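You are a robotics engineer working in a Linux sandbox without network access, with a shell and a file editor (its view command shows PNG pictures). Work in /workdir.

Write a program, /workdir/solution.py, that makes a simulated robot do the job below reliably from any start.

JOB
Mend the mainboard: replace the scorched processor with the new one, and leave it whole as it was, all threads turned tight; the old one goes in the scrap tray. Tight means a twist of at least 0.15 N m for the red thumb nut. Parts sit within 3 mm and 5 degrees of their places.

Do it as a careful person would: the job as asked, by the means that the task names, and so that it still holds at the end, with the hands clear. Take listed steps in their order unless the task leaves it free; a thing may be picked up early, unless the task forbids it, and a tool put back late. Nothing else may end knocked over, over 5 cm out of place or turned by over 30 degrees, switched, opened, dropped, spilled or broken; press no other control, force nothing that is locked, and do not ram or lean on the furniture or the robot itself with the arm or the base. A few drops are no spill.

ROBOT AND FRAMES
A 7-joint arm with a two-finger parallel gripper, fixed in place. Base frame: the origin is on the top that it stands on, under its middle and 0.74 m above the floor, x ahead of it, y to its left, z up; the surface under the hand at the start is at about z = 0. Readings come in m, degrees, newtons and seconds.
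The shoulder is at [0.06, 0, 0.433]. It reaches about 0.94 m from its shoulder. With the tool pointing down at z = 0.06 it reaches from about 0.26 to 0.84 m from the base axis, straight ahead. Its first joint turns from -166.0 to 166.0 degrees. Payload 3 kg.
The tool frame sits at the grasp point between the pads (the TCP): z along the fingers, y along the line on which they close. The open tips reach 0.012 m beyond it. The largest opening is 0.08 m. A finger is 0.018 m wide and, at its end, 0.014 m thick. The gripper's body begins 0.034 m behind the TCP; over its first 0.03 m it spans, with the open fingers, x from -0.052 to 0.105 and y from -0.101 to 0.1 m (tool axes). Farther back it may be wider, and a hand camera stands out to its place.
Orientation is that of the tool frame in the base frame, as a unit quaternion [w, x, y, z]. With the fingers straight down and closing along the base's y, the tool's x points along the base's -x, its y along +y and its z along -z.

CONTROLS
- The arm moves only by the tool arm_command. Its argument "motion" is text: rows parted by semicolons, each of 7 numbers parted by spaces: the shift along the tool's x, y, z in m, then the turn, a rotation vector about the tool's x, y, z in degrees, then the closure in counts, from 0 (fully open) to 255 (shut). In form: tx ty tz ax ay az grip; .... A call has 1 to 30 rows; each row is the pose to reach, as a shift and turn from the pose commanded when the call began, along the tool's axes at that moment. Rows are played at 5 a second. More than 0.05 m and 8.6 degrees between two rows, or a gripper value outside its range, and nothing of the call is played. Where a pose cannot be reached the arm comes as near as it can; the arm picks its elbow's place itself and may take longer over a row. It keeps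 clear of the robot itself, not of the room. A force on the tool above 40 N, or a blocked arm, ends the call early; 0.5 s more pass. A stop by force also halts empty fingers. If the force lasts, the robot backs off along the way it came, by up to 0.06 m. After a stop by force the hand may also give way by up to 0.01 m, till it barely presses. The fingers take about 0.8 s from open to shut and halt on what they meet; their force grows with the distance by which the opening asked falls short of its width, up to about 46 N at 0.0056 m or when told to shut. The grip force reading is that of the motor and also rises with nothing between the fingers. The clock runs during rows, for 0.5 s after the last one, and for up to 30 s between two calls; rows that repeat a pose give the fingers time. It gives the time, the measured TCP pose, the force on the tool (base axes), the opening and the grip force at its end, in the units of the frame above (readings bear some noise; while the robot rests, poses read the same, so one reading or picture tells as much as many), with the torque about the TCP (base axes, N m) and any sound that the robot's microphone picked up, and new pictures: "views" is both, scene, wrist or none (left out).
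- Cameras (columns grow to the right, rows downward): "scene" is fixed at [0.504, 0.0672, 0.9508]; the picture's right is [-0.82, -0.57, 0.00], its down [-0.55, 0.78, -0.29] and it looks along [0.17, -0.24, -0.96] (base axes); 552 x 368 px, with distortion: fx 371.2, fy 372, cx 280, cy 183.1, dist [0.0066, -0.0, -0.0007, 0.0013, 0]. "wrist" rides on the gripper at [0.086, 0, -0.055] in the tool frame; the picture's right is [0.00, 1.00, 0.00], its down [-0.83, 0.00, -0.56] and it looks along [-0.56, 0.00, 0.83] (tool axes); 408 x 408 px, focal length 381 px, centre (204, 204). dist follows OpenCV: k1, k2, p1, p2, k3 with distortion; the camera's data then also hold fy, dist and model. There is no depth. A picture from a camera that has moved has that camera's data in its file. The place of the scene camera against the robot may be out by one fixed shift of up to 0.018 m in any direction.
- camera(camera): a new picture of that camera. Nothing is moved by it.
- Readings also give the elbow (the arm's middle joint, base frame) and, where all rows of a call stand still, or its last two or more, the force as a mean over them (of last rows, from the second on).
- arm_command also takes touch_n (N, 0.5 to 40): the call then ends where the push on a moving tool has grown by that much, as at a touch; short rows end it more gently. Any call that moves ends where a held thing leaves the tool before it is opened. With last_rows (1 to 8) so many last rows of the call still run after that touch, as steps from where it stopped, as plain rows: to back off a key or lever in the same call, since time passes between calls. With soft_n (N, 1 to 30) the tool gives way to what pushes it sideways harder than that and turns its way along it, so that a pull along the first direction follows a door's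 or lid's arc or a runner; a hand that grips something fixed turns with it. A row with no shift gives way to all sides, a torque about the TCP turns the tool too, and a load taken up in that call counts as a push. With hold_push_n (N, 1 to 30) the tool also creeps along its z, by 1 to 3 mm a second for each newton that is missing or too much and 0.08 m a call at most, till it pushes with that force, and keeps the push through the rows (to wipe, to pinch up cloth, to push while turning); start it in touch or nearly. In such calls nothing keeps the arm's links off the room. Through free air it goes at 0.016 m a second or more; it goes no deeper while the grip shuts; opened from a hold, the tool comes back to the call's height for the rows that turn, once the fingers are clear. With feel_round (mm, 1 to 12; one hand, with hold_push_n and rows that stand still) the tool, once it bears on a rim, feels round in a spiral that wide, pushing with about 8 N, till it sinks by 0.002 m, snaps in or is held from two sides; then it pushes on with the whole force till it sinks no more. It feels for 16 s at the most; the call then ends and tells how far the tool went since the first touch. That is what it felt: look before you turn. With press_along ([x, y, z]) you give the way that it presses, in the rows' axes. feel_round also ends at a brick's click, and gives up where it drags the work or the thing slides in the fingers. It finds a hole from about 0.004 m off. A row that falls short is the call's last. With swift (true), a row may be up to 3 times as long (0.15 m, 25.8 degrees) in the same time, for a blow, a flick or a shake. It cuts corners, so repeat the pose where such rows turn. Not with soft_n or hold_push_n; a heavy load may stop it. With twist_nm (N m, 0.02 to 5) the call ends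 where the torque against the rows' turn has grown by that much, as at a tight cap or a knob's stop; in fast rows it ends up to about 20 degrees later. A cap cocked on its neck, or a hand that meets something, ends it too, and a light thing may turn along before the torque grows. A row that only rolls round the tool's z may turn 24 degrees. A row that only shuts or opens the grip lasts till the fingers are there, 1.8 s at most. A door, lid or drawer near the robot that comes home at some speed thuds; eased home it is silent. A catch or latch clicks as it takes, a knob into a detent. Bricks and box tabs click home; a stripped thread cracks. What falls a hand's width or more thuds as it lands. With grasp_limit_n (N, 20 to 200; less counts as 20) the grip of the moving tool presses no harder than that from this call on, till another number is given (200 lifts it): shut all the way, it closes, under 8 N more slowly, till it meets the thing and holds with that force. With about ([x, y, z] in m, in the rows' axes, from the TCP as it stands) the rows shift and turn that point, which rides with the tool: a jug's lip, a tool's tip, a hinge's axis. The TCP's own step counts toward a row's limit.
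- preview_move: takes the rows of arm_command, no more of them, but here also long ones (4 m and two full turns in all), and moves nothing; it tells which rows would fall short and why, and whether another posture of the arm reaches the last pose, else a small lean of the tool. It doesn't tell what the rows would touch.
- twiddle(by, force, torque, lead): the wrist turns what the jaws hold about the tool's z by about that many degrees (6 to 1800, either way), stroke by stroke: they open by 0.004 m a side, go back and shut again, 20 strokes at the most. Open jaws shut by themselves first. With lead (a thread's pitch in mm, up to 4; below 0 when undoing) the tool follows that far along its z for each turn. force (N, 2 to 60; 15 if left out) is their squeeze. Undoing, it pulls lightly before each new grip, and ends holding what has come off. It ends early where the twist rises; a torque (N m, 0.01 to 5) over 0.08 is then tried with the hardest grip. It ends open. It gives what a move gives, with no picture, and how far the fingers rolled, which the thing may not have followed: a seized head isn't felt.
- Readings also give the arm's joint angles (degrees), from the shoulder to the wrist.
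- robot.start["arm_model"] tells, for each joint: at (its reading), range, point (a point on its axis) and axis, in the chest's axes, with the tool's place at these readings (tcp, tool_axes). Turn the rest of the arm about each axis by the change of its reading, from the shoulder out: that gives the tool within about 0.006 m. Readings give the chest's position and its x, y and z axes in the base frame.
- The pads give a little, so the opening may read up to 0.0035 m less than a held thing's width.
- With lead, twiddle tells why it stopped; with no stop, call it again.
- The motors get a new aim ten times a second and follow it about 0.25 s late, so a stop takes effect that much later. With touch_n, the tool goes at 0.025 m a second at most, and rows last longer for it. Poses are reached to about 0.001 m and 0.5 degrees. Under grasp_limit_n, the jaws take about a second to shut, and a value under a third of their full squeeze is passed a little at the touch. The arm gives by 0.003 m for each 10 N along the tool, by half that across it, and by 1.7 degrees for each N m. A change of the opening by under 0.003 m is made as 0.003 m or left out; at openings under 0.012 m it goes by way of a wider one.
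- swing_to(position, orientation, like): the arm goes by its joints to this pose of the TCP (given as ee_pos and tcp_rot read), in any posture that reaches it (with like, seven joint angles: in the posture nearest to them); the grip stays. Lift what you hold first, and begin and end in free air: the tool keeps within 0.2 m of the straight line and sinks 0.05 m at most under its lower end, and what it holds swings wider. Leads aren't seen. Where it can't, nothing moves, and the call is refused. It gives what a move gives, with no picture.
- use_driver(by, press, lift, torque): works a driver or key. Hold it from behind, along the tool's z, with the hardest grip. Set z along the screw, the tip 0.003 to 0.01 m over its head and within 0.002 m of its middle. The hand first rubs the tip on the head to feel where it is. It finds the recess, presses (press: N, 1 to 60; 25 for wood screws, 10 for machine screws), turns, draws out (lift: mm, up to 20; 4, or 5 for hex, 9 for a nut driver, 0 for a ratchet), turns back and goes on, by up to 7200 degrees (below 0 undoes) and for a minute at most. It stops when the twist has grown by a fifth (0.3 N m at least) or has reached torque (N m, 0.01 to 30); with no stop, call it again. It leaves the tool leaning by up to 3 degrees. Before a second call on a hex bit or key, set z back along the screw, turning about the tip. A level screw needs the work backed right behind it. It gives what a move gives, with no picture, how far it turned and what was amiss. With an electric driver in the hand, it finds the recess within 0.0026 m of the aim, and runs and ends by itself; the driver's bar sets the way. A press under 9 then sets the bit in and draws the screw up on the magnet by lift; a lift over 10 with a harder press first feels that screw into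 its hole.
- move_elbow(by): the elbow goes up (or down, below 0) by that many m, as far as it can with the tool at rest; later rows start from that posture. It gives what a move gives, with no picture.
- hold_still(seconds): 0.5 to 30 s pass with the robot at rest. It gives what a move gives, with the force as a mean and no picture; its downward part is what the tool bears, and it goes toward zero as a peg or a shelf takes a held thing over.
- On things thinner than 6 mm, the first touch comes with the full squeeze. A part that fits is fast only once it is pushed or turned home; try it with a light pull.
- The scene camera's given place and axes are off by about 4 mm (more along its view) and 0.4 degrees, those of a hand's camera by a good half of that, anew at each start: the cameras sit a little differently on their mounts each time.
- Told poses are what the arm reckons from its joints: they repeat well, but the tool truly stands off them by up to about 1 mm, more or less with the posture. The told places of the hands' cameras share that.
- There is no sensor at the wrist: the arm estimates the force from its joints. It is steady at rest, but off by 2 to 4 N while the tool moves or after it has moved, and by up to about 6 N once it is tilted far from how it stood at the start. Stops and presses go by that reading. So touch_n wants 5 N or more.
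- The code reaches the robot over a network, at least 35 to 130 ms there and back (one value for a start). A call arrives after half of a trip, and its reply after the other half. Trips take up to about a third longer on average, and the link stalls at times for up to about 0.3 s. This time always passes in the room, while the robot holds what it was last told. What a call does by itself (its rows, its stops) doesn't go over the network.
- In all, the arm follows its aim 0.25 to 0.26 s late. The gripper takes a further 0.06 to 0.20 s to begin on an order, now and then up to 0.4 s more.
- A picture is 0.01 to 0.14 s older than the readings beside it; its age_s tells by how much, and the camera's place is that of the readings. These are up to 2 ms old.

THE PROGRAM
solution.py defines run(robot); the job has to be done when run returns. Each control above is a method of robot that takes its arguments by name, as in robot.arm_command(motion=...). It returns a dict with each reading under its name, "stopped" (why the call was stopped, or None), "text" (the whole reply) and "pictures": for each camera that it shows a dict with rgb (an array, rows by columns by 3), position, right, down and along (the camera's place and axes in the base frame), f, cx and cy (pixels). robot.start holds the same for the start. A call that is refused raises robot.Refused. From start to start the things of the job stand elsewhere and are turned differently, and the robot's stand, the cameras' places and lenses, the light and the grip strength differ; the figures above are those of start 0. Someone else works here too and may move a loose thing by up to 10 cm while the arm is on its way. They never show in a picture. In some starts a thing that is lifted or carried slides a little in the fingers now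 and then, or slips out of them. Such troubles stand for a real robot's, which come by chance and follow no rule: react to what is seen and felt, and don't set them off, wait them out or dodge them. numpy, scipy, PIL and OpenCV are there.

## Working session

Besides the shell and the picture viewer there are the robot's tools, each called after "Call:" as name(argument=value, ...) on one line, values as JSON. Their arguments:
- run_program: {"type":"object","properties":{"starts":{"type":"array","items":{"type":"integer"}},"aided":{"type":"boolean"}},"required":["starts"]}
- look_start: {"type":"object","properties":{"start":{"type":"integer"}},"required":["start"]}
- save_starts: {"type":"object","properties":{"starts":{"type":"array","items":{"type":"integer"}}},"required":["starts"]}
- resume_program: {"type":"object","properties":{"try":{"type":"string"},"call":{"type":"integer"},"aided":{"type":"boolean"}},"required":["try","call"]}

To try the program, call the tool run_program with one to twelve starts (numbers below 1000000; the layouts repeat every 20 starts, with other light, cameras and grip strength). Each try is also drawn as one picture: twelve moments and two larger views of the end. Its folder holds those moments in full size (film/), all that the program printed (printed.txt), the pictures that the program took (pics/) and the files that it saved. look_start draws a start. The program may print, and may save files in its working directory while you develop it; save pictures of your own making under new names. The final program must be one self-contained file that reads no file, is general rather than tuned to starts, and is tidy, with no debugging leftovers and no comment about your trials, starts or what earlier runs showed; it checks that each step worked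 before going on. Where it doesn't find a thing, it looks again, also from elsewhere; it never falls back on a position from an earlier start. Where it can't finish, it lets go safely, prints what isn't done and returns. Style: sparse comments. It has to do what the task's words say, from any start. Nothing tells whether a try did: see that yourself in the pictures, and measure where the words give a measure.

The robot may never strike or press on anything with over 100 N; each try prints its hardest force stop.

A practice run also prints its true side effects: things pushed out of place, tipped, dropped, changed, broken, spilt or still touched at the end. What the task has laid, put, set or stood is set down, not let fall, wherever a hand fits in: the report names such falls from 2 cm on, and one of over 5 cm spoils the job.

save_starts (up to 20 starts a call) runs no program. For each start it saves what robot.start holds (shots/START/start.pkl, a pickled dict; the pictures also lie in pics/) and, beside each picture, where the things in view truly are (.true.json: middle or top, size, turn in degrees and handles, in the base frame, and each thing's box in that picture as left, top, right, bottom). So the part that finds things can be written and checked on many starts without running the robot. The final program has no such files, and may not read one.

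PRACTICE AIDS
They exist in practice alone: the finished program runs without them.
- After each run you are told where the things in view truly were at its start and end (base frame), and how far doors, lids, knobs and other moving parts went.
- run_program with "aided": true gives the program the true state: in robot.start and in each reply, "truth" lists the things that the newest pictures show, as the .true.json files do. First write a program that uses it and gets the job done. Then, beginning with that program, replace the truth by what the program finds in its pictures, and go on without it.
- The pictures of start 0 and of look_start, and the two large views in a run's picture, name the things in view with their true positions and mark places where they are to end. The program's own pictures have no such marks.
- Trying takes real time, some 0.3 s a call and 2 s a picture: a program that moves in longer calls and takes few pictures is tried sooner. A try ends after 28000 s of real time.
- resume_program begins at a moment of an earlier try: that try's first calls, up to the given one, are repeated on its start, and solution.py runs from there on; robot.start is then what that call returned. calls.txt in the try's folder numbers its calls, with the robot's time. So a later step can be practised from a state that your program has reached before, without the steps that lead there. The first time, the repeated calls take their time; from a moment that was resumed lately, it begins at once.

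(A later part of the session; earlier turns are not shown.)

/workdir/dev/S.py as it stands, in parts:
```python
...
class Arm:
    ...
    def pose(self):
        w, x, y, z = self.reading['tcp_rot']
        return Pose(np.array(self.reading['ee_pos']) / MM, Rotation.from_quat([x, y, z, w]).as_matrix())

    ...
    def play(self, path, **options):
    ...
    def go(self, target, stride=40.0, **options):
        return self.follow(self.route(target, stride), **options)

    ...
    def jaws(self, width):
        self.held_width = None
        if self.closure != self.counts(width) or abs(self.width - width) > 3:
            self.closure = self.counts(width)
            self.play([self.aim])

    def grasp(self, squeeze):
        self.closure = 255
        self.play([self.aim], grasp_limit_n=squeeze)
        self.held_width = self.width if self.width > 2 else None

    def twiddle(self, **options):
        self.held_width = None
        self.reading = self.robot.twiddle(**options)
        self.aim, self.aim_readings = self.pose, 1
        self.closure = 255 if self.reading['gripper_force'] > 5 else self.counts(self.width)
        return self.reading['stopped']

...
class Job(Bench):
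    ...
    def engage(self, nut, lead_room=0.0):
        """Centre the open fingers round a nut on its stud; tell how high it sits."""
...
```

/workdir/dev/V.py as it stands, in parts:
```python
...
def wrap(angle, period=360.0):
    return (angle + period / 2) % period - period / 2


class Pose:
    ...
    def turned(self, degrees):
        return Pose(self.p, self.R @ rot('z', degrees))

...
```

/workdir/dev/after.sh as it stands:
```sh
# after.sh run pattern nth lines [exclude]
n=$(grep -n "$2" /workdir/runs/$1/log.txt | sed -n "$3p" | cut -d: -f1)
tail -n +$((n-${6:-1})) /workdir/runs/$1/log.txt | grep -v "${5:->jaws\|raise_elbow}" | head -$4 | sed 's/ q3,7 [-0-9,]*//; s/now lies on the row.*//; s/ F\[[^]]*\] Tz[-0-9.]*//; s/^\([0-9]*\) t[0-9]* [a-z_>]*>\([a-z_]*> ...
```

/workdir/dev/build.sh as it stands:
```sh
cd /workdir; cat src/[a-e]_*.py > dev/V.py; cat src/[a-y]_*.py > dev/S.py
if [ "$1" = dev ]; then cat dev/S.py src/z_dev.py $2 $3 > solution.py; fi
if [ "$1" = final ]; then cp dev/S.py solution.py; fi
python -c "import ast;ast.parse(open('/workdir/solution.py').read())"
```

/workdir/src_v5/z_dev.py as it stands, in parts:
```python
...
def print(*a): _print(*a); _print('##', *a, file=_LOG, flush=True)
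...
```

```bash
cd /workdir; X='>jaws\|raise_elbow\|\*.*/2[35] first\|PIC\|travel\|rise\|watch_board\|set_down'; sh dev/after.sh 019_start101 'Done: put the sc' 1 22 "$X\|search\|cross"; echo; sh dev/after.sh 019_start106 'Done: put the cooler' 1 30 "$X"
```

```text
 fit measure CHIP 0.91/192 [496.39 -99.19 3.78] y86.93 tl0.0 *0/1 first 0.91
## Done: put the scorched processor in the scrap tray
==== STEP 5 at call 127
 fit measure CHIP 0.96/192 [675.35 -85.2 14.98] y0.05 tl0.6 *0/1 first 0.96
134 pick>close_on [675.4 -85.2 74.9] y-0.0 tl0.1 w46.5/0.0 
135 close_on>feel {'touch_n': 7} [675.3 -85.2 37.9] y-0.0 tl0.1 w46.5/0.1 
136 close_on>feel {'touch_n': 5} [675.4 -84.8 24. ] y-0.0 tl0.1 w46.5/0.2 
137 take>grasp {'grasp_limit_n': 22} [675.4 -84.9 24.1] y-0.0 tl0.1 w36.5/22.9 
 T processor [ 595. -119. 45.] -135.0 1 [0.043, 0.048]
 fit watch_load CHIP 0.95/131 [ 595.94 -119.52 42.66] y44.87 tl0.4 *0/1 first 0.95
## Mishap: the new processor needs a new grip
 T processor [ 595. -119. 3.] -135.0 0 [0.0, 0.005]
 fit measure CHIP 0.91/192 [ 595.33 -119.39 -0.22] y44.82 tl0.0 *0/1 first 0.91
149 pick>close_on [ 595.4 -119.4 59. ] y134.8 tl0.2 w46.5/0.0 
150 close_on>feel {'touch_n': 7} [ 595.2 -119.2 22.3] y134.8 tl0.2 w46.5/0.2 
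151 close_on>feel {'touch_n': 5} [ 595.2 -119.1 12.4] y134.8 tl0.0 w46.4/0.0 stopped in row 13: TOUCH 
152 close_on>feel {'touch_n': 5} [ 595.2 -119.1 12.4] y134.8 tl0.0 w46.4/0.0 stopped in row 4: TOUCH 
154 take>grasp {'grasp_limit_n': 22} [ 595.3 -119. 12.4] y134.8 tl0.1 w36.5/23.2 
 T processor [ 581. -254. 53.] 180.0 0 [0.051, 0.056]
 fit watch_load CHIP 0.80/133 [ 580.97 -253.52 50.4 ] y0.35 tl0.3 *0/20 first 0.77
158 t616 fit>insert [ 580.5 -254.9 49.5] y89.5 tl0.1 w36.5/23.0 
159 insert>feel {'touch_n': 5} [ 580.2 -254.7 35.8] y89.5 tl0.1 w36.5/22.9 stopped in row 17: TOUCH 

 fit seated COOLER 0.91/236 [ 529.16 -253.07 26.99] y-0.28 tl0.6
## Done: put the cooler back
==== STEP 7 at call 178
 fit measure NUT 0.95/96 [ 478.92 -378.52 -0.25] y-90.00 tl0.0 *0/1 first 0.95
182 pick>close_on [ 479.5 -378.2 83.1] y-90.0 tl0.3 w36.0/0.0 
183 close_on>feel {'touch_n': 7} [ 478.9 -378.8 45.5] y-90.0 tl0.3 w36.0/0.0 
184 close_on>feel {'touch_n': 5} [ 479.3 -378.4 33. ] y-90.0 tl0.3 w36.0/0.1 
185 take>grasp {'grasp_limit_n': 30} [ 478.9 -378.7 32.8] y-90.0 tl0.0 w21.3/27.8 
 T red thumb nut [ 479. -254. 85.] 34.0 0 [0.066, 0.104]
 fit watch_load NUT 0.91/63 [ 476.68 -254.34 68.03] y4.59 tl0.9 *12/20 first 0.55
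189 t691 fit_nut>insert [ 482.8 -252. 80.2] y4.6 tl1.0 w21.3/27.3 
190 insert>feel {'touch_n': 5} [ 482.4 -252.5 71.5] y4.6 tl1.0 w21.3/27.1 stopped in row 11: TOUCH 
191 insert>feel {'touch_n': 5} [ 482.5 -252.6 71.6] y4.6 tl1.0 w21.3/27.1 stopped in row 3: TOUCH 
 T red thumb nut [ 479. -380. 60.] -60.0 0 [0.041, 0.079]
 fit watch_load NUT 0.88/62 [ 478.53 -378.22 43.35] y-89.75 tl0.3 *0/1 first 0.88
## Mishap: the first nut needs a new grip
 T red thumb nut [ 480. -380. 19.] -61.0 0 [0.0, 0.038]
 fit measure NUT 0.94/96 [ 479.21 -379.99 -0.25] y-90.00 tl0.0 *0/1 first 0.94
203 pick>close_on [ 479. -380.7 83.3] y-90.2 tl0.1 w36.2/0.1 
204 close_on>feel {'touch_n': 7} [ 479.3 -379.9 45.3] y-89.8 tl0.1 w36.2/0.0 
205 close_on>feel {'touch_n': 5} [ 479.4 -380.3 34.7] y-89.8 tl0.1 w36.2/0.0 stopped in row 13: TOUCH 
206 close_on>feel {'touch_n': 5} [ 479.6 -380.4 33.2] y-89.8 tl0.1 w36.2/0.0 
207 take>grasp {'grasp_limit_n': 30} [ 479.4 -379.9 33.1] y-89.8 tl0.1 w21.0/26.7 
 T red thumb nut [ 479. -253. 84.] 33.0 0 [0.065, 0.103]
 fit watch_load NUT 0.86/65 [ 475.61 -253.76 67.4 ] y4.06 tl0.8 *10/20 first 0.62
211 t730 fit_nut>insert [ 483.5 -252.1 81. ] y4.4 tl1.0 w21.0/27.2 
212 insert>feel {'touch_n': 5} [ 483.5 -252.2 73.8] y4.2 tl1.0 w21.0/26.3 stopped in row 9: TOUCH 
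213 insert>feel {'touch_n': 5} [ 483.6 -252.2 73.8] y4.4 tl1.0 w21.0/26.5 stopped in row 3: TOUCH 
 T red thumb nut [ 557. -380. 60.] -61.0 1 [0.04, 0.079]
 fit watch_load NUT 0.83/67 [ 556.79 -377.71 43.01] y-90.02 tl0.0 *0/20 first 0.83
```

```bash
cd /workdir; cat > dev/x_tq.py <<'E'

def _exp(self):
    a=self.arm; r=a.robot
    self.engage(self.nuts[0])
    def T(n=6):
        out=[a.reading['torque'][2]]
        for _ in range(n):
            a.play([a.aim]); out.append(a.reading['torque'][2])
        return out
    print('rest',T(8))
    x=r.hold_still(seconds=2); print(x['text'][:600].replace('\n',' | '))
    print('cam',[r.r.camera(camera='wrist').get('torque') for _ in range(2)])
    for k in range(6):
        a.grasp(200)
        a.play([a.aim.turned(angle) for angle in (12, 24, 36, 46, 52, 56, 60)])
        w=T() if k<4 else [r.hold_still(seconds=1)['torque'][2] for _ in range(3)]
        a.jaws(29); o=T() if k<4 else [r.hold_still(seconds=1)['torque'][2] for _ in range(3)]
        a.play([a.aim.turned(angle) for angle in (-20, -40, -60)])
        print('W',w,'O',o,round(np.mean(w)-np.mean(o),3))
    for lim in (0.15,0.2,0.25,0.3,0.4,0.5):
        a.grasp(200); s=a.aim
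        a.play([a.aim.turned(angle) for angle in range(3,61,3)],twist_nm=lim,touch_n=40)
        print('lim',lim,round(wrap(a.pose.yaw-s.yaw)),a.reading['torque'][2],(a.reading['stopped'] or '')[:90])
        a.aim=a.pose; a.jaws(29); a.go(s)
    a.jaws(29)
    for lim in (0.08,0.12,0.16):
        s=a.aim; a.play([a.aim.turned(angle) for angle in range(3,61,3)],twist_nm=lim,touch_n=40)
        print('free lim',lim,round(wrap(a.pose.yaw-s.yaw)),(a.reading['stopped'] or '')[:60]); a.aim=a.pose; a.go(s)
    for tq in (0.2,0.3):
        a.twiddle(by=120,lead=0.7,torque=tq); print('tw',tq,[l[:300] for l in a.reading['text'].split('\n') if not l.startswith(('chest','elbow','truth','time','ee_pos','tcp_rot','joint','width'))])
Job.steps = lambda self: [('survey', self.survey), ('exp', lambda: _exp(self))]
E
sh dev/build.sh dev dev/x_tq.py
```

```text
(no output)
```

Call:
run_program(starts=[107,111], aided=true)

```text
start 107: the program ran to its end; ended at 214 s after 147 calls; force stops 0; side effects: none; picture: runs/020_start107/film.png
truly, at the start (base frame, m): processor middle [0.675, -0.085, 0.018], turned 180.0 degrees; finned cooler middle [0.58, -0.253, 0.04], turned -180.0 degrees; red thumb nut middle [0.63, -0.253, 0.051], turned -180.0 degrees; red thumb nut middle [0.53, -0.253, 0.051], turned -180.0 degrees; scrap tray top [0.566, -0.08, 0.004], turned -173.0 degrees; scrap tray middle [0.566, -0.08, 0.011], turned -173.0 degrees; cartridge fuse middle [0.32, -0.119, 0.011], turned -180.0 degrees; chip stand middle [0.675, -0.085, 0.008], turned 180.0 degrees; fuse rest middle [0.32, -0.14, 0.005], turned 180.0 degrees; cartridge fuse middle [0.32, -0.163, 0.011], turned -180.0 degrees; mainboard middle [0.58, -0.245, 0.02], turned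 -180.0 degrees; ring choke middle [0.25, -0.115, 0.007], turned -180.0 degrees; ring choke middle [0.25, -0.175, 0.007], turned -180.0 degrees; triac module middle [0.185, -0.115, 0.017], turned 180.0 degrees; white triac carton middle [0.785, -0.12, 0.009], turned -90.0 degrees; triac module middle [0.185, -0.175, 0.017], turned 180.0 degrees
truly, at the end (base frame, m): processor middle [0.675, -0.085, 0.018], turned 180.0 degrees; finned cooler middle [0.579, -0.253, 0.04], turned 179.0 degrees; red thumb nut middle [0.629, -0.254, 0.051], turned 179.0 degrees; red thumb nut middle [0.529, -0.252, 0.051], turned 179.0 degrees; scrap tray top [0.566, -0.08, 0.004], turned -173.0 degrees; mainboard middle [0.579, -0.245, 0.02], turned 179.0 degrees; scrap tray middle [0.566, -0.08, 0.011], turned -173.0 degrees; chip stand middle [0.675, -0.085, 0.008], turned 180.0 degrees; leaflet middle [0.61, -0.539, 0.133], turned 180.0 degrees; orange fuse carton middle [0.785, -0.25, 0.009], turned -90.0 degrees; dimmer cover middle [0.247, -0.345, 0.041], turned 180.0 degrees; ring choke middle [0.25, -0.175, 0.007], turned -180.0 degrees; white triac carton middle [0.785, -0.12, 0.009], turned -90.0 degrees; orange relay middle [0.185, -0.227, 0.014], turned 180.0 degrees; triac module middle [0.185, -0.175, 0.017], turned 180.0 degrees; blue mailer right inner wall middle [0.879, -0.159, 0.002], turned to 0.0 degrees (shut 90.0, open 0.0)
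truly, parts that move: blue mailer right inner wall turns from 90 (shut) to 0 (open) degrees: 0 at the start, 0 to 0 on the way, 0 at the end; blue mailer right wall top turns from 90 (shut) to 0 (open) degrees: 0 at the start, 0 to 0 on the way, 0 at the end

start 111: the program ran to its end; ended at 223 s after 147 calls; force stops 0; side effects: none; picture: runs/020_start111/film.png
truly, at the start (base frame, m): processor middle [0.725, -0.185, 0.018], turned 180.0 degrees; finned cooler middle [0.63, -0.353, 0.04], turned -180.0 degrees; red thumb nut middle [0.68, -0.353, 0.051], turned -180.0 degrees; red thumb nut middle [0.58, -0.353, 0.051], turned -180.0 degrees; scrap tray top [0.523, -0.178, 0.004], turned 167.0 degrees; cartridge fuse middle [0.37, -0.263, 0.011], turned -180.0 degrees; ring choke middle [0.3, -0.275, 0.007], turned -180.0 degrees; dimmer cover middle [0.297, -0.445, 0.041], turned 180.0 degrees; cartridge fuse middle [0.37, -0.219, 0.011], turned -180.0 degrees; fuse rest middle [0.37, -0.24, 0.005], turned 180.0 degrees; ring choke middle [0.3, -0.215, 0.007], turned -180.0 degrees; scrap tray middle [0.523, -0.178, 0.011], turned 167.0 degrees; mainboard middle [0.63, -0.345, 0.02], turned -180.0 degrees; cross screwdriver middle [0.065, -0.5, 0.015], turned -180.0 degrees
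truly, at the end (base frame, m): processor middle [0.725, -0.185, 0.018], turned 180.0 degrees; finned cooler middle [0.629, -0.354, 0.04], turned 180.0 degrees; red thumb nut middle [0.679, -0.354, 0.051], turned 180.0 degrees; red thumb nut middle [0.579, -0.354, 0.051], turned 180.0 degrees; mainboard middle [0.629, -0.346, 0.02], turned 180.0 degrees; scrap tray middle [0.523, -0.178, 0.011], turned 167.0 degrees; chip stand middle [0.725, -0.185, 0.008], turned 180.0 degrees; leaflet middle [0.66, -0.639, 0.133], turned 180.0 degrees; orange fuse carton middle [0.835, -0.35, 0.009], turned -90.0 degrees; dimmer cover middle [0.297, -0.445, 0.041], turned 180.0 degrees; white triac carton middle [0.835, -0.22, 0.009], turned -90.0 degrees; orange relay middle [0.235, -0.327, 0.014], turned 180.0 degrees; triac module middle [0.235, -0.275, 0.017], turned 180.0 degrees; blue mailer right inner wall middle [0.929, -0.259, 0.002], turned to 0.0 degrees (shut 90.0, open 0.0)
truly, parts that move: blue mailer right inner wall turns from 90 (shut) to 0 (open) degrees: 0 at the start, 0 to 0 on the way, 0 at the end
```

```bash
cd /workdir; grep -h '##' runs/020_*/log.txt | cut -c1-420
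```

```text
## Done: survey
## rest [0.09, 0.09, 0.08, 0.09, 0.09, 0.08, 0.09, 0.08, 0.08]
## time: 47.5 | ee_pos: [0.5301, -0.2527, 0.0686] | tcp_rot: [-0.001, -0.039, 0.999, 0.0] | force: [1.0, -1.5, 0.0] | mean force: [0.98, -1.57, -0.02] | torque: [0.13, 0.05, 0.08] | width: 0.0364 | gripper_force: 0.2 | joint angles: [-3.1, 43.0, -20.2, 122.5, 40.8, 21.2, -61.5] | elbow: [0.3299, -0.0429, 0.6108] | chest position: [0.0001, -0.0001, 0.4328] | chest axes: [[1.0, 0.0, 0.0], [0.0, 1.0, 0.0], [0.0, 0.0, 1.
## cam [None, None]
## W [0.24, 0.21, 0.2, 0.19, 0.17, 0.16, 0.16] O [0.13, 0.13, 0.13, 0.13, 0.13, 0.12, 0.13] 0.061
## W [0.15, 0.11, 0.09, 0.07, 0.06, 0.07, 0.06] O [0.0, 0.0, 0.0, 0.01, 0.0, 0.0, 0.01] 0.084
## W [0.29, 0.28, 0.25, 0.27, 0.24, 0.19, 0.18] O [0.11, 0.11, 0.12, 0.11, 0.12, 0.12, 0.12] 0.127
## W [0.34, 0.26, 0.25, 0.25, 0.23, 0.22, 0.23] O [0.18, 0.18, 0.18, 0.18, 0.17, 0.18, 0.18] 0.076
## W [0.35, 0.3, 0.3] O [0.21, 0.2, 0.2] 0.113
## W [0.25, 0.19, 0.15] O [0.1, 0.11, 0.11] 0.09
## lim 0.15 0 -0.04 stopped in row 2: the torque grew by the amount asked; the commanded pose is now the measu
## lim 0.2 -3 -0.1 stopped in row 3: the torque grew by the amount asked; the commanded pose is now the measu
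## lim 0.25 -2 -0.11 stopped in row 3: the torque grew by the amount asked; the commanded pose is now the measu
## lim 0.3 -3 -0.12 stopped in row 3: the torque grew by the amount asked; the commanded pose is now the measu
## lim 0.4 -6 -0.05 stopped in row 3: the torque grew by the amount asked; the commanded pose is now the measu
## lim 0.5 -59 0.3 
## free lim 0.08 -20 stopped in row 7: the torque grew by the amount asked; the c
## free lim 0.12 -60 
## free lim 0.16 -60 
## tw 0.2 ['force: [0.2, -0.5, 1.4]', 'mean force: [0.28, -0.52, 1.37]', 'torque: [0.04, 0.02, 0.06]', 'gripper_force: 0.0', 'fingers rolled: 13.0', 'strokes: 2', 'stopped: the twist at the wrist rose to the torque asked for']
## tw 0.3 ['force: [1.1, -0.8, 0.7]', 'mean force: [0.88, -0.57, 0.61]', 'torque: [0.07, 0.05, 0.08]', 'gripper_force: 0.0', 'fingers rolled: 120.0', 'strokes: 2']
## Done: exp
## Done: survey
## rest [0.14, 0.12, 0.12, 0.12, 0.13, 0.13, 0.12, 0.13, 0.1]
## time: 48.0 | ee_pos: [0.5799, -0.353, 0.0686] | tcp_rot: [0.0, 0.011, 1.0, 0.001] | force: [0.6, -0.4, -0.6] | mean force: [0.59, -0.37, -0.62] | torque: [0.07, -0.02, 0.13] | width: 0.036 | gripper_force: 0.0 | joint angles: [-32.6, 48.7, -1.5, 104.1, 2.7, 27.3, -34.7] | elbow: [0.3051, -0.1591, 0.5789] | chest position: [-0.0001, 0.0001, 0.433] | chest axes: [[1.0, 0.0, 0.0], [0.0, 1.0, 0.0], [0.0, 0.0, 1.0]]
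## cam [None, None]
## W [0.39, 0.39, 0.34, 0.34, 0.32, 0.32, 0.29] O [0.16, 0.13, 0.15, 0.15, 0.15, 0.16, 0.16] 0.19
## W [0.35, 0.28, 0.33, 0.31, 0.27, 0.24, 0.25] O [0.15, 0.14, 0.14, 0.13, 0.13, 0.14, 0.13] 0.153
## W [0.28, 0.29, 0.27, 0.21, 0.19, 0.2, 0.21] O [0.05, 0.04, 0.03, 0.04, 0.04, 0.04, 0.04] 0.196
## W [0.22, 0.21, 0.28, 0.23, 0.25, 0.25, 0.25] O [0.12, 0.12, 0.11, 0.12, 0.12, 0.1, 0.11] 0.127
## W [0.27, 0.22, 0.28] O [0.09, 0.07, 0.08] 0.177
## W [0.22, 0.18, 0.25] O [0.06, 0.04, 0.04] 0.17
## lim 0.15 -1 -0.08 stopped in row 2: the torque grew by the amount asked; the commanded pose is now the measu
## lim 0.2 -8 -0.03 stopped in row 4: the torque grew by the amount asked; the commanded pose is now the measu
## lim 0.25 -6 0.11 stopped in row 3: the torque grew by the amount asked; the commanded pose is now the measu
## lim 0.3 -48 -0.06 stopped in row 17: the torque grew by the amount asked; the commanded pose is now the meas
## lim 0.4 -60 0.22 
## lim 0.5 -60 0.21 
## free lim 0.08 -2 stopped in row 3: the torque grew by the amount asked; the c
## free lim 0.12 -60 
## free lim 0.16 -60 
## tw 0.2 ['force: [-1.4, -0.8, -0.3]', 'mean force: [-1.44, -0.87, -0.3]', 'torque: [0.08, -0.22, -0.07]', 'gripper_force: 0.0', 'fingers rolled: 2.0', 'strokes: 2', 'stopped: the twist at the wrist rose to the torque asked for']
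## tw 0.3 ['force: [0.6, -0.6, -1.9]', 'mean force: [0.61, -0.61, -1.92]', 'torque: [-0.03, -0.12, -0.03]', 'gripper_force: 0.0', 'fingers rolled: 120.0', 'strokes: 2']
## Done: exp
```

```bash
cd /workdir && wc -l src/*.py && cat src/g_arm.py src/h_bench.py
```

```text
  136 src/a_geometry.py
   85 src/b_pictures.py
   93 src/c_edges.py
   54 src/d_models.py
  198 src/e_fitting.py
   94 src/f_ground.py
  143 src/g_arm.py
  294 src/h_bench.py
  409 src/i_job.py
   87 src/z_dev.py
 1593 total
# ---------------------------------------------------------------- the arm

class Mishap(Exception):
    """A step went wrong, and may be tried again."""


class Stuck(Exception):
    """The job cannot go on."""


class Arm:
    """The robot's controls, by way of poses in the base frame.

    The tool follows its aim in jerks of almost a millimetre, so moves start from the
    aim, which is kept as a running mean of the readings.
    """

    def __init__(self, robot):
        self.robot, self.reading = robot, robot.start
        self.aim, self.aim_readings = self.pose, 1
        self.camera = self.pose.inv() @ View(robot.start['pictures']['wrist']).told
        self.mount = np.zeros(6)
        self.closure = self.counts(self.width)
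        self.held_width = None

    @staticmethod
    def counts(width):
        return int(np.clip(round(255 * (1 - width / 80)), 0, 255))

    @property
    def pose(self):
        w, x, y, z = self.reading['tcp_rot']
        return Pose(np.array(self.reading['ee_pos']) / MM, Rotation.from_quat([x, y, z, w]).as_matrix())

    @property
    def width(self):
        return self.reading['width'] / MM

    @property
    def yaw(self):
        """The hand's yaw, counted on past a half turn as the wrist joint is."""
        rough = bearing(self.aim.p) - self.reading['joint angles'][6]
        return rough + wrap(self.aim.yaw - rough)

    def view(self, camera='wrist'):
        picture = self.robot.camera(camera=camera)['pictures'][camera]
        return View(picture, self.mount, self.camera, self.width) if camera == 'wrist' else View(picture)

    def update_aim(self, end):
        if self.reading['stopped']:
            way = unit(end.p - self.aim.p)
            end = end.shifted(way * ((self.pose.p - end.p) @ way))
        error = end.step_to(self.pose)
        self.aim_readings = 1 if np.abs(error).max() > 2.5 else min(self.aim_readings + 1, 6)
        self.aim = end.nudged(error / self.aim_readings)

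    def play(self, path, **options):
        rows = (self.aim.step_to(pose) * [MM, MM, MM, 1, 1, 1] for pose in path)
        motion = '; '.join(' '.join(f'{v:.5f}' for v in row) + f' {self.closure}' for row in rows)
        self.reading = self.robot.arm_command(motion=motion, **options)
        self.update_aim(path[-1])
        stopped = self.reading['stopped']
        if self.held_width and self.width < self.held_width - 4:
            self.held_width = None
            raise Mishap('the part slipped out of the fingers')
        if 'out of reach' in self.reading['text']:
            raise Mishap('a pose was out of reach')
        if stopped and 'touch_n' not in options:
            raise Mishap(stopped)
        return stopped

    def follow(self, path, **options):
        """Lead the tool through these poses; tell whether a touch ended it."""
        return any(self.play(path[first:first + 22], **options) for first in range(0, len(path), 22))

    def route(self, target, stride):
        """A straight way to a pose, turning the way that the wrist has room for."""
        turn = wrap(target.yaw - self.yaw)
        if abs(turn) > 5:
            turn = bearing(target.p) + WRIST_MIDDLE + wrist_turn(target.p, target.yaw) - self.yaw
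        return straight(self.aim, target, stride, turn)

    def go(self, target, stride=40.0, **options):
        return self.follow(self.route(target, stride), **options)

    def rise(self, by, stride=20.0, **options):
        return self.go(self.aim.raised(by), stride, **options)

    def raise_elbow(self):
        """Turns of the hand let the elbow sink to one side, from where it may swing round."""
        if abs(self.reading['joint angles'][2]) > 20:
            self.reading = self.robot.move_elbow(by=0.2)

    def untangle(self):
        if abs(self.reading['joint angles'][2]) > 75:
            self.go(self.aim.at_height(300))
            self.reading = self.robot.swing_to(position=self.reading['ee_pos'],
                                               orientation=self.reading['tcp_rot'],
                                               like=[bearing(self.aim.p), 20, 0, 120, 0, 40, -45])
            self.aim, self.aim_readings = self.pose, 1

    def feel(self, target, beyond=0.0):
        """Feel the way straight to a pose; tell how far short of it a touch ended it, if one did."""
        way, touch = unit(target.p - self.aim.p), None
        if (target.p - self.aim.p) @ way > 16 and self.go(target.shifted(-13 * way), 4, touch_n=7):
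            touch = (target.p - self.pose.p) @ way
        for _ in range(5):
            if not self.go(target.shifted(beyond * way), 1, touch_n=5):
                return None
            earlier, touch = touch, (target.p - self.pose.p) @ way
            if touch < 0.7 or (earlier is not None and earlier - touch < 0.5):
                break
        return touch

    def jaws(self, width):
        self.held_width = None
        if self.closure != self.counts(width) or abs(self.width - width) > 3:
            self.closure = self.counts(width)
            self.play([self.aim])

    def grasp(self, squeeze):
        self.closure = 255
        self.play([self.aim], grasp_limit_n=squeeze)
        self.held_width = self.width if self.width > 2 else None

    def twiddle(self, **options):
        self.held_width = None
        self.reading = self.robot.twiddle(**options)
        self.aim, self.aim_readings = self.pose, 1
        self.closure = 255 if self.reading['gripper_force'] > 5 else self.counts(self.width)
        return self.reading['stopped']

    def wring(self, opening):
        """One clockwise stroke with the hardest grip; tell the twist that letting go releases."""
        self.grasp(200)
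        self.play([self.aim.turned(angle) for angle in (12, 24, 36, 46, 52, 56, 60)])
        wound = self.reading['torque'][2]
        self.jaws(opening)
        twist = wound - self.reading['torque'][2]
        self.play([self.aim.turned(angle) for angle in (-20, -40, -60)])
        return twist


# ---------------------------------------------------------------- keeping track of things

CHIP_SEAT, COOLER_SEAT, NUT_SEAT, NUT_PERCH = 21.7, 26.7, 31.7, 36.0
TRAY_FLOOR, STAND_TOP, TALLEST_LOOSE = 4.0, 15.0, 38.0
NUT_HEAD, NUT_LEAN = (0, 0, 31.5), 82
OVERHEAD = 300

# The levels and leans at which a loose thing is looked for: first the likely ones, then the others.
RESTS = {TRAY: [[(0, 0)]],
         CHIP: [[(STAND_TOP, 0)], [(15, 20), (15, 40)]],
         COOLER: [[(0, 0)], [(COOLER_SEAT, 0), (15, 15), (18, 30)], [(30, 55)]],
         NUT: [[(0, 0), (10, NUT_LEAN), (38, 180)], [(22, 0), (50, 0), (10, 28), (18, 55), (40, 110)]]}

Hold = namedtuple('Hold', 'widths opening squeeze height slack turns footprint')
NUT_HOLD = Hold((18.5, 23.5), 36, 30, 33.0, 9, sorted(range(-180, 180, 30), key=abs), [(-14, 14, -33, 33)])
ENDWISE_HOLD = NUT_HOLD._replace(widths=(34.5, 42), opening=50, height=18.85)
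CHIP_HOLD = Hold((27, 39.5), 46, 22, 9.6, 5.5, (-90, 90), [(-20, 20, -44, 44), (-44, 44, -20, 20)])
COOLER_HOLD = Hold((49.5, 54.5), 64, 35, 20.0, 13, (0, 180),
                   [(-61, 61, -10, 10), (-27, 27, -27, 27), (-11, 11, -47, 47)])
Way = namedtuple('Way', 'tool hold drawback')


class Part:
    def __init__(self, name, model, hold=None, seat=None):
        self.name, self.model, self.hold, self.seat = name, model, hold, seat
        self.pose = None
        self.mounted = self.lost = False


def gold_corner_first(views, pose):
    """A processor's pose, turned so that its gold corner lies toward its +x and +y."""
    corner = np.array([(12.5, 12.5, 4.9), (9, 13, 4.9), (13, 9, 4.9), (11, 11, 4.9)])
    poses = [pose.turned(turn) for turn in range(0, 360, 90)]
    gold = np.mean([[view.colours(each(corner)) @ CHANNELS[GOLD] for view in views] for each in poses], (1, 2))
    second, first = np.sort(gold)[-2:]
    if first < second + 12:
        raise Mishap('the gold corner of the processor is not to be seen')
    return poses[gold.argmax()]


def scorched(view, pose):
    middle = view.colours(pose(lattice((-3, -3, 4.9), (3, 3, 4.9), 2)))
    corners = view.colours(pose(lattice((-12.5, -12.5, 4.9), (12.5, 12.5, 4.9), 25)))
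    return np.median(middle[:, 1]) < 0.8 * np.median(corners[:, 1])


def face_down(view, pose):
    """Whether a processor shows its green underside."""
    return view.colours(pose(lattice((-12, -12, 2), (12, 12, 2), 4)), view.paint(GREEN)).mean() > 0.75


class Bench:
    """Where the board and its parts are, and how to see that again."""

    def __init__(self, arm):
        self.arm = arm
        self.board, self.tray = Part('mainboard', BOARD), Part('scrap tray', TRAY)
        self.cooler = Part('cooler', COOLER, COOLER_HOLD, Pose((0, 0, COOLER_SEAT)))
        self.old, self.new = (Part(name + ' processor', CHIP, CHIP_HOLD, Pose((0, 0, CHIP_SEAT)))
                              for name in ('scorched', 'new'))
        self.nuts = [Part(name + ' nut', NUT, NUT_HOLD, Pose((x, 0, NUT_SEAT)))
                     for name, x in (('first', -50), ('second', 50))]
        self.parts = [self.cooler, self.old, self.new] + self.nuts
        self.load = self.grip = self.ground = None

    def pose_of(self, part):
        return self.arm.pose @ self.grip if part is self.load else part.pose

    def boxes(self, but):
        """The parts that may hide one from a camera."""
        return [solid for part in self.parts if part is not but and part.pose
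                for solid in part.model.boxes(self.pose_of(part), 3 if part is self.load else 1)]

    def obstacles(self, but):
        return [solid for thing in self.parts + [self.board, self.tray] if thing is not but and thing.pose
                for solid in thing.model.boxes(thing.pose)]

    def set_board(self, pose):
        for part in self.parts:
            if part.mounted:
                part.pose = pose @ (self.board.pose.inv() @ part.pose if part.pose else part.seat)
        self.board.pose = pose

    def safe_height(self, poses):
        """How high the tool must be at these poses for the hand and its load to pass over everything."""
        local = [underside(self.arm.width)]
        if self.load:
            local.append(self.grip(self.load.model.hull))
        points = np.array([pose.at_height(0)(np.vstack(local)) for pose in poses])
        tops = np.maximum(skyline(self.obstacles(self.load), points, 6) + 10, TALLEST_LOOSE + 5)
        return (tops - points[..., 2]).max()

    def travel(self, target):
        """Go there no higher than need be, so that a load that slips has no long fall."""
        stride = 25 if self.load else 40
        way = [self.arm.aim] + self.arm.route(target, stride)
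        floor = [0] + [self.safe_height([a] + straight(a, b, 10)) for a, b in zip(way, way[1:])] + [0]
        way = [pose.at_height(max(pose.p[2], *floor[i:i + 2])) for i, pose in enumerate(way)]
        way = [self.arm.aim, way[0]] + way + [way[-1], target, target]
        self.arm.follow([pose for a, b in zip(way, way[1:]) for pose in straight(a, b, 1.1 * stride)])

    def gaze(self, point, yaw, height):
        """A picture with the point in its middle; the hand leans to keep the arm at ease."""
        def aimed(pitch):
            tool = hand((0, 0, height), yaw, pitch)
            eye = tool @ self.arm.camera
            return tool.shifted(point - eye.p + eye.R[:, 2] * eye.p[2] / eye.R[2, 2])

        def strain(pitch):
            wrist = apart(aimed(pitch)((0, 0, -210)), 0)
            return max(REACH[0] + 0.4 * height - wrist, wrist - REACH[1], 0) + 2 * abs(pitch)

        tool = aimed(min(range(-20, 31, 5), key=strain))
        if height < OVERHEAD and self.ground.danger(tool(underside(self.arm.width))) > height / 3:
            return self.gaze(point, yaw, OVERHEAD)
        self.arm.raise_elbow()
        self.travel(tool)
        return self.arm.view()

    def wide_views(self, centre, heights=(370,)):
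        ahead = flat(centre * [1, 1, 0], bearing(centre))
        for height in (190, 370) if self.load else heights:
            yield self.gaze(ahead.p, ahead.yaw, height)
        for shift, turn in (((0, 0, 0), -70), ((0, 0, 0), 90), ((-80, 0, 0), 0), ((0, 100, 0), 35),
                            ((0, -100, 0), -20), ((100, 0, 0), 0)):
            yield self.gaze(ahead(shift), ahead.yaw + turn, OVERHEAD)

    def scout(self):
        """Places where the board may be, before anything is known of it."""
        if self.arm.aim.p[2] < 360:
            self.arm.go(self.arm.aim.at_height(370))
        for heading in (None, 0, -35, 35, -70, 70):
            if heading is not None:
                self.arm.go(hand(flat((0, 0, 370), heading)((380, 0, 0)), heading))
            for camera in ('scene', 'wrist'):
                for match in search(self.arm.view(camera), BOARD, count=5):
                    if match.score > LIKELY and apart(match.pose.p, 0) < REACH[1] + 30:
                        yield match.pose.p

    def survey(self):
        """Find the board, and learn from it how the camera sits on the hand."""
        for place in self.scout():
            matches = search(next(self.wide_views(place)), BOARD, count=2)
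            if matches and matches[0].score > SURE:
                break
        else:
            raise Stuck('the mainboard is nowhere to be seen')
        for part in self.parts:
            part.mounted = part is not self.new
        self.set_board(matches[0].pose)
        views = [matches[0].fits[0].view]
        for turn, height in ((115, 120), (35, 140), (-45, 110), (-120, 140)):
            self.travel(hand(self.board.pose.raised(height).p, bearing(place) + WRIST_MIDDLE + turn))
            views.append(self.arm.view())
        for _ in range(2):
            matches = [hunt([view], BOARD, self.board.pose, (5, 5, 5, 1, 1, 2), self.boxes(self.board))
                       for view in views]
            fits = [match.fits[0] for match in matches if match.score > CERTAIN]
            if len(fits) < 4:
                raise Mishap('the board was not seen from all sides')
            mount, pose = solve_mount(fits)
            self.set_board(flat(pose.p, pose.yaw))
            for view in views:
                view.remount(mount)
        if any(apart(fit.pose.p, pose.p) > 1.5 for fit in fits[1:]):
            raise Mishap('the pictures of the board do not agree')
        self.arm.mount = mount

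    def watch_board(self, view):
        """Measure the board in a picture; tell whether it still is about where it was."""
        before = self.board.pose
        match = hunt([view], BOARD, before, (3, 3, 0, 0, 0, 2), self.boxes(self.board))
        if match.score > SURE:
            self.set_board(flat(match.pose.p, match.pose.yaw))
            return apart(match.pose.p, before.p) < 6
        for wide in self.wide_views(before.p):
            for match in search(wide, BOARD, before.p[2], boxes=self.boxes(self.board), count=3):
                if match.score > SURE:
                    self.set_board(match.pose.at_height(before.p[2]))
                    return False
        raise Stuck('the mainboard is nowhere to be seen')

    def over_board(self, tool):
        """Bring the tool to a pose in the board's frame, and measure the board from there."""
        for _ in range(4):
            self.travel(self.board.pose @ tool)
            view = self.arm.view()
            if self.watch_board(view):
                return view
            tool = tool.raised(15)
        raise Mishap('the board could not be measured')

    def seated(self, part, view):
        """Whether a part sits in its seat, the right way round; if not, it counts as lost."""
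        seat = self.board.pose @ part.seat
        match = track([view], part.model, seat, (2, 2, 1, 2, 2, 2), self.boxes(part), 5)
        known = match.score > LIKELY and match.pose.tilt < 3 and self.identify(part, match)
        off = seat.step_to(part.pose)
        part.mounted = known and np.linalg.norm(off[:3]) < 2.2 and abs(off[5]) < 3
        part.lost = not part.mounted
        if part.mounted:
            part.pose = seat
        return part.mounted

    def candidates(self, part, view):
        """What may be the part in a picture, leaving out its twin where that is known to be."""
        model, matches = part.model, []
        twins = [self.pose_of(other)(model.middle) for other in self.parts
                 if other is not part and other.model is model and other.pose]
        for rests in RESTS[model]:
            matches += [match for level, lean in rests for match in search(view, model, level, lean)
                        if match.score > POSSIBLE and REACH[0] - 60 < apart(match.pose.p, 0) < REACH[1] + 80
                        and all(view.gap(match.pose(model.middle), twin) > 10 for twin in twins)]
            if any(match.score > CERTAIN for match in matches):
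                break
        return ranked(matches)

    def sightings(self, part):
        """Matches that may be a loose thing, each from a wide picture and, for its height, a nearer one."""
        model = part.model
        views = self.wide_views(part.pose.p, (190, 370)) if part.pose else self.wide_views(self.board.pose.p)
        for view in views:
            matches = self.candidates(part, view)
            while matches and model is not TRAY:
                place = matches[0].pose(model.middle)
                alike = [view.gap(match.pose(model.middle), place) < model.radius + 5 for match in matches]
                turn = -60 if wrist_turn(place, view.tool.yaw) > -80 else 60
                side = self.gaze(place, view.tool.yaw + turn, 150)
                yield best(cross_bearing(match, side, model, self.boxes(part)) for match in compress(matches, alike))
                matches = list(compress(matches, np.invert(alike)))
            yield from matches

    def measure(self, part, yaw_for, earlier=()):
        height = part.hold.height + 55 if part.hold else 60 if self.load else 110
        inward = min(1, (FARTHEST - 15) / apart(part.pose.p, 0))
        self.travel(hand(part.pose.raised(height).p * (inward, inward, 1), yaw_for(part.pose)))
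        freedom = LOOSE if earlier or part.pose.tilt > 1 else (4, 4, 0, 0, 0, 4)
        match = hunt([*earlier, self.arm.view()], part.model, part.pose, freedom, self.boxes(part))
        return match.fits[-1].score > SURE and self.identify(part, match)

    def locate(self, part, yaw_for):
        """Measure a loose thing from close above, the hand at the yaw that suits its pose."""
        if part.pose and not part.lost and self.measure(part, yaw_for):
            return
        last_known, part.lost = part.pose, True
        try:
            for sighting in self.sightings(part):
                needed = CERTAIN if self.ground.danger(sighting.pose(part.model.hull)) > 30 else LIKELY
                if sighting.fits[-1].score > needed and self.identify(part, sighting) \
                        and self.measure(part, yaw_for, [fit.view for fit in sighting.fits[1:]]):
                    last_known, part.lost = part.pose, False
                    return
        finally:
            part.pose = last_known
        raise Stuck(f'the {part.name} is nowhere to be seen')

    def identify(self, part, match):
        """Take a match for the part, the right way round, unless it is the other processor."""
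        pose, views = match.pose, [fit.view for fit in match.fits]
        bench = self.board.pose.p[2]
        if pose.tilt < 5:
            pose = flat(pose.p, pose.yaw).at_height(bench if pose.p[2] < bench + 2 else pose.p[2])
        if pose.tilt > 170:
            pose = hand(pose.p, pose.yaw)
        if part.model is CHIP and face_down(views[-1], pose):
            pose = pose if pose.tilt > 90 else pose @ hand((0, 0, 2.2))
        elif part.model is CHIP:
            if pose.tilt > 90 or any(scorched(view, pose) for view in views) != (part is self.old):
                return False
            pose = gold_corner_first(views, pose)
        elif part is self.cooler and abs(wrap(pose.yaw - part.pose.yaw)) > 90:
            pose = pose.turned(180)
        part.pose = pose
        return True

    def watch_load(self, view):
        """Measure where the held part sits in the fingers; it may have slid or swung there.

        One picture tells little of the distance, so the simplest change that fits it is believed.
        """
        def fit(slide, freedom, doubt):
            guess = (view.tool @ self.grip).raised(-slide)
            match = track([view], self.load.model, guess, freedom, reach=6, frame=view.tool)
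            drift = apart(match.pose.p, guess.p)
            return match._replace(score=match.score - doubt - np.clip(0.1 * (drift - 1.3), 0, 0.1))

        depth = 0.05 if self.load.model is NUT else 0.4
        matches = [fit(0, (1.5, 1.5, depth, 0.1, 0.1, 1), 0)]
        if matches[0].score < 0.85:
            matches += [fit(slide, (depth, 1.5, 2, 0.1, 0.1, 1), 0.04) for slide in range(2, 17, 2)]
            matches += [fit(slide, (3, 1.5, 2, 0.3, 3, 1), 0.1) for slide in range(-4, 17, 2)]
        match = best(matches)
        if match.score > POSSIBLE:
            self.grip = view.tool.inv() @ match.pose
```

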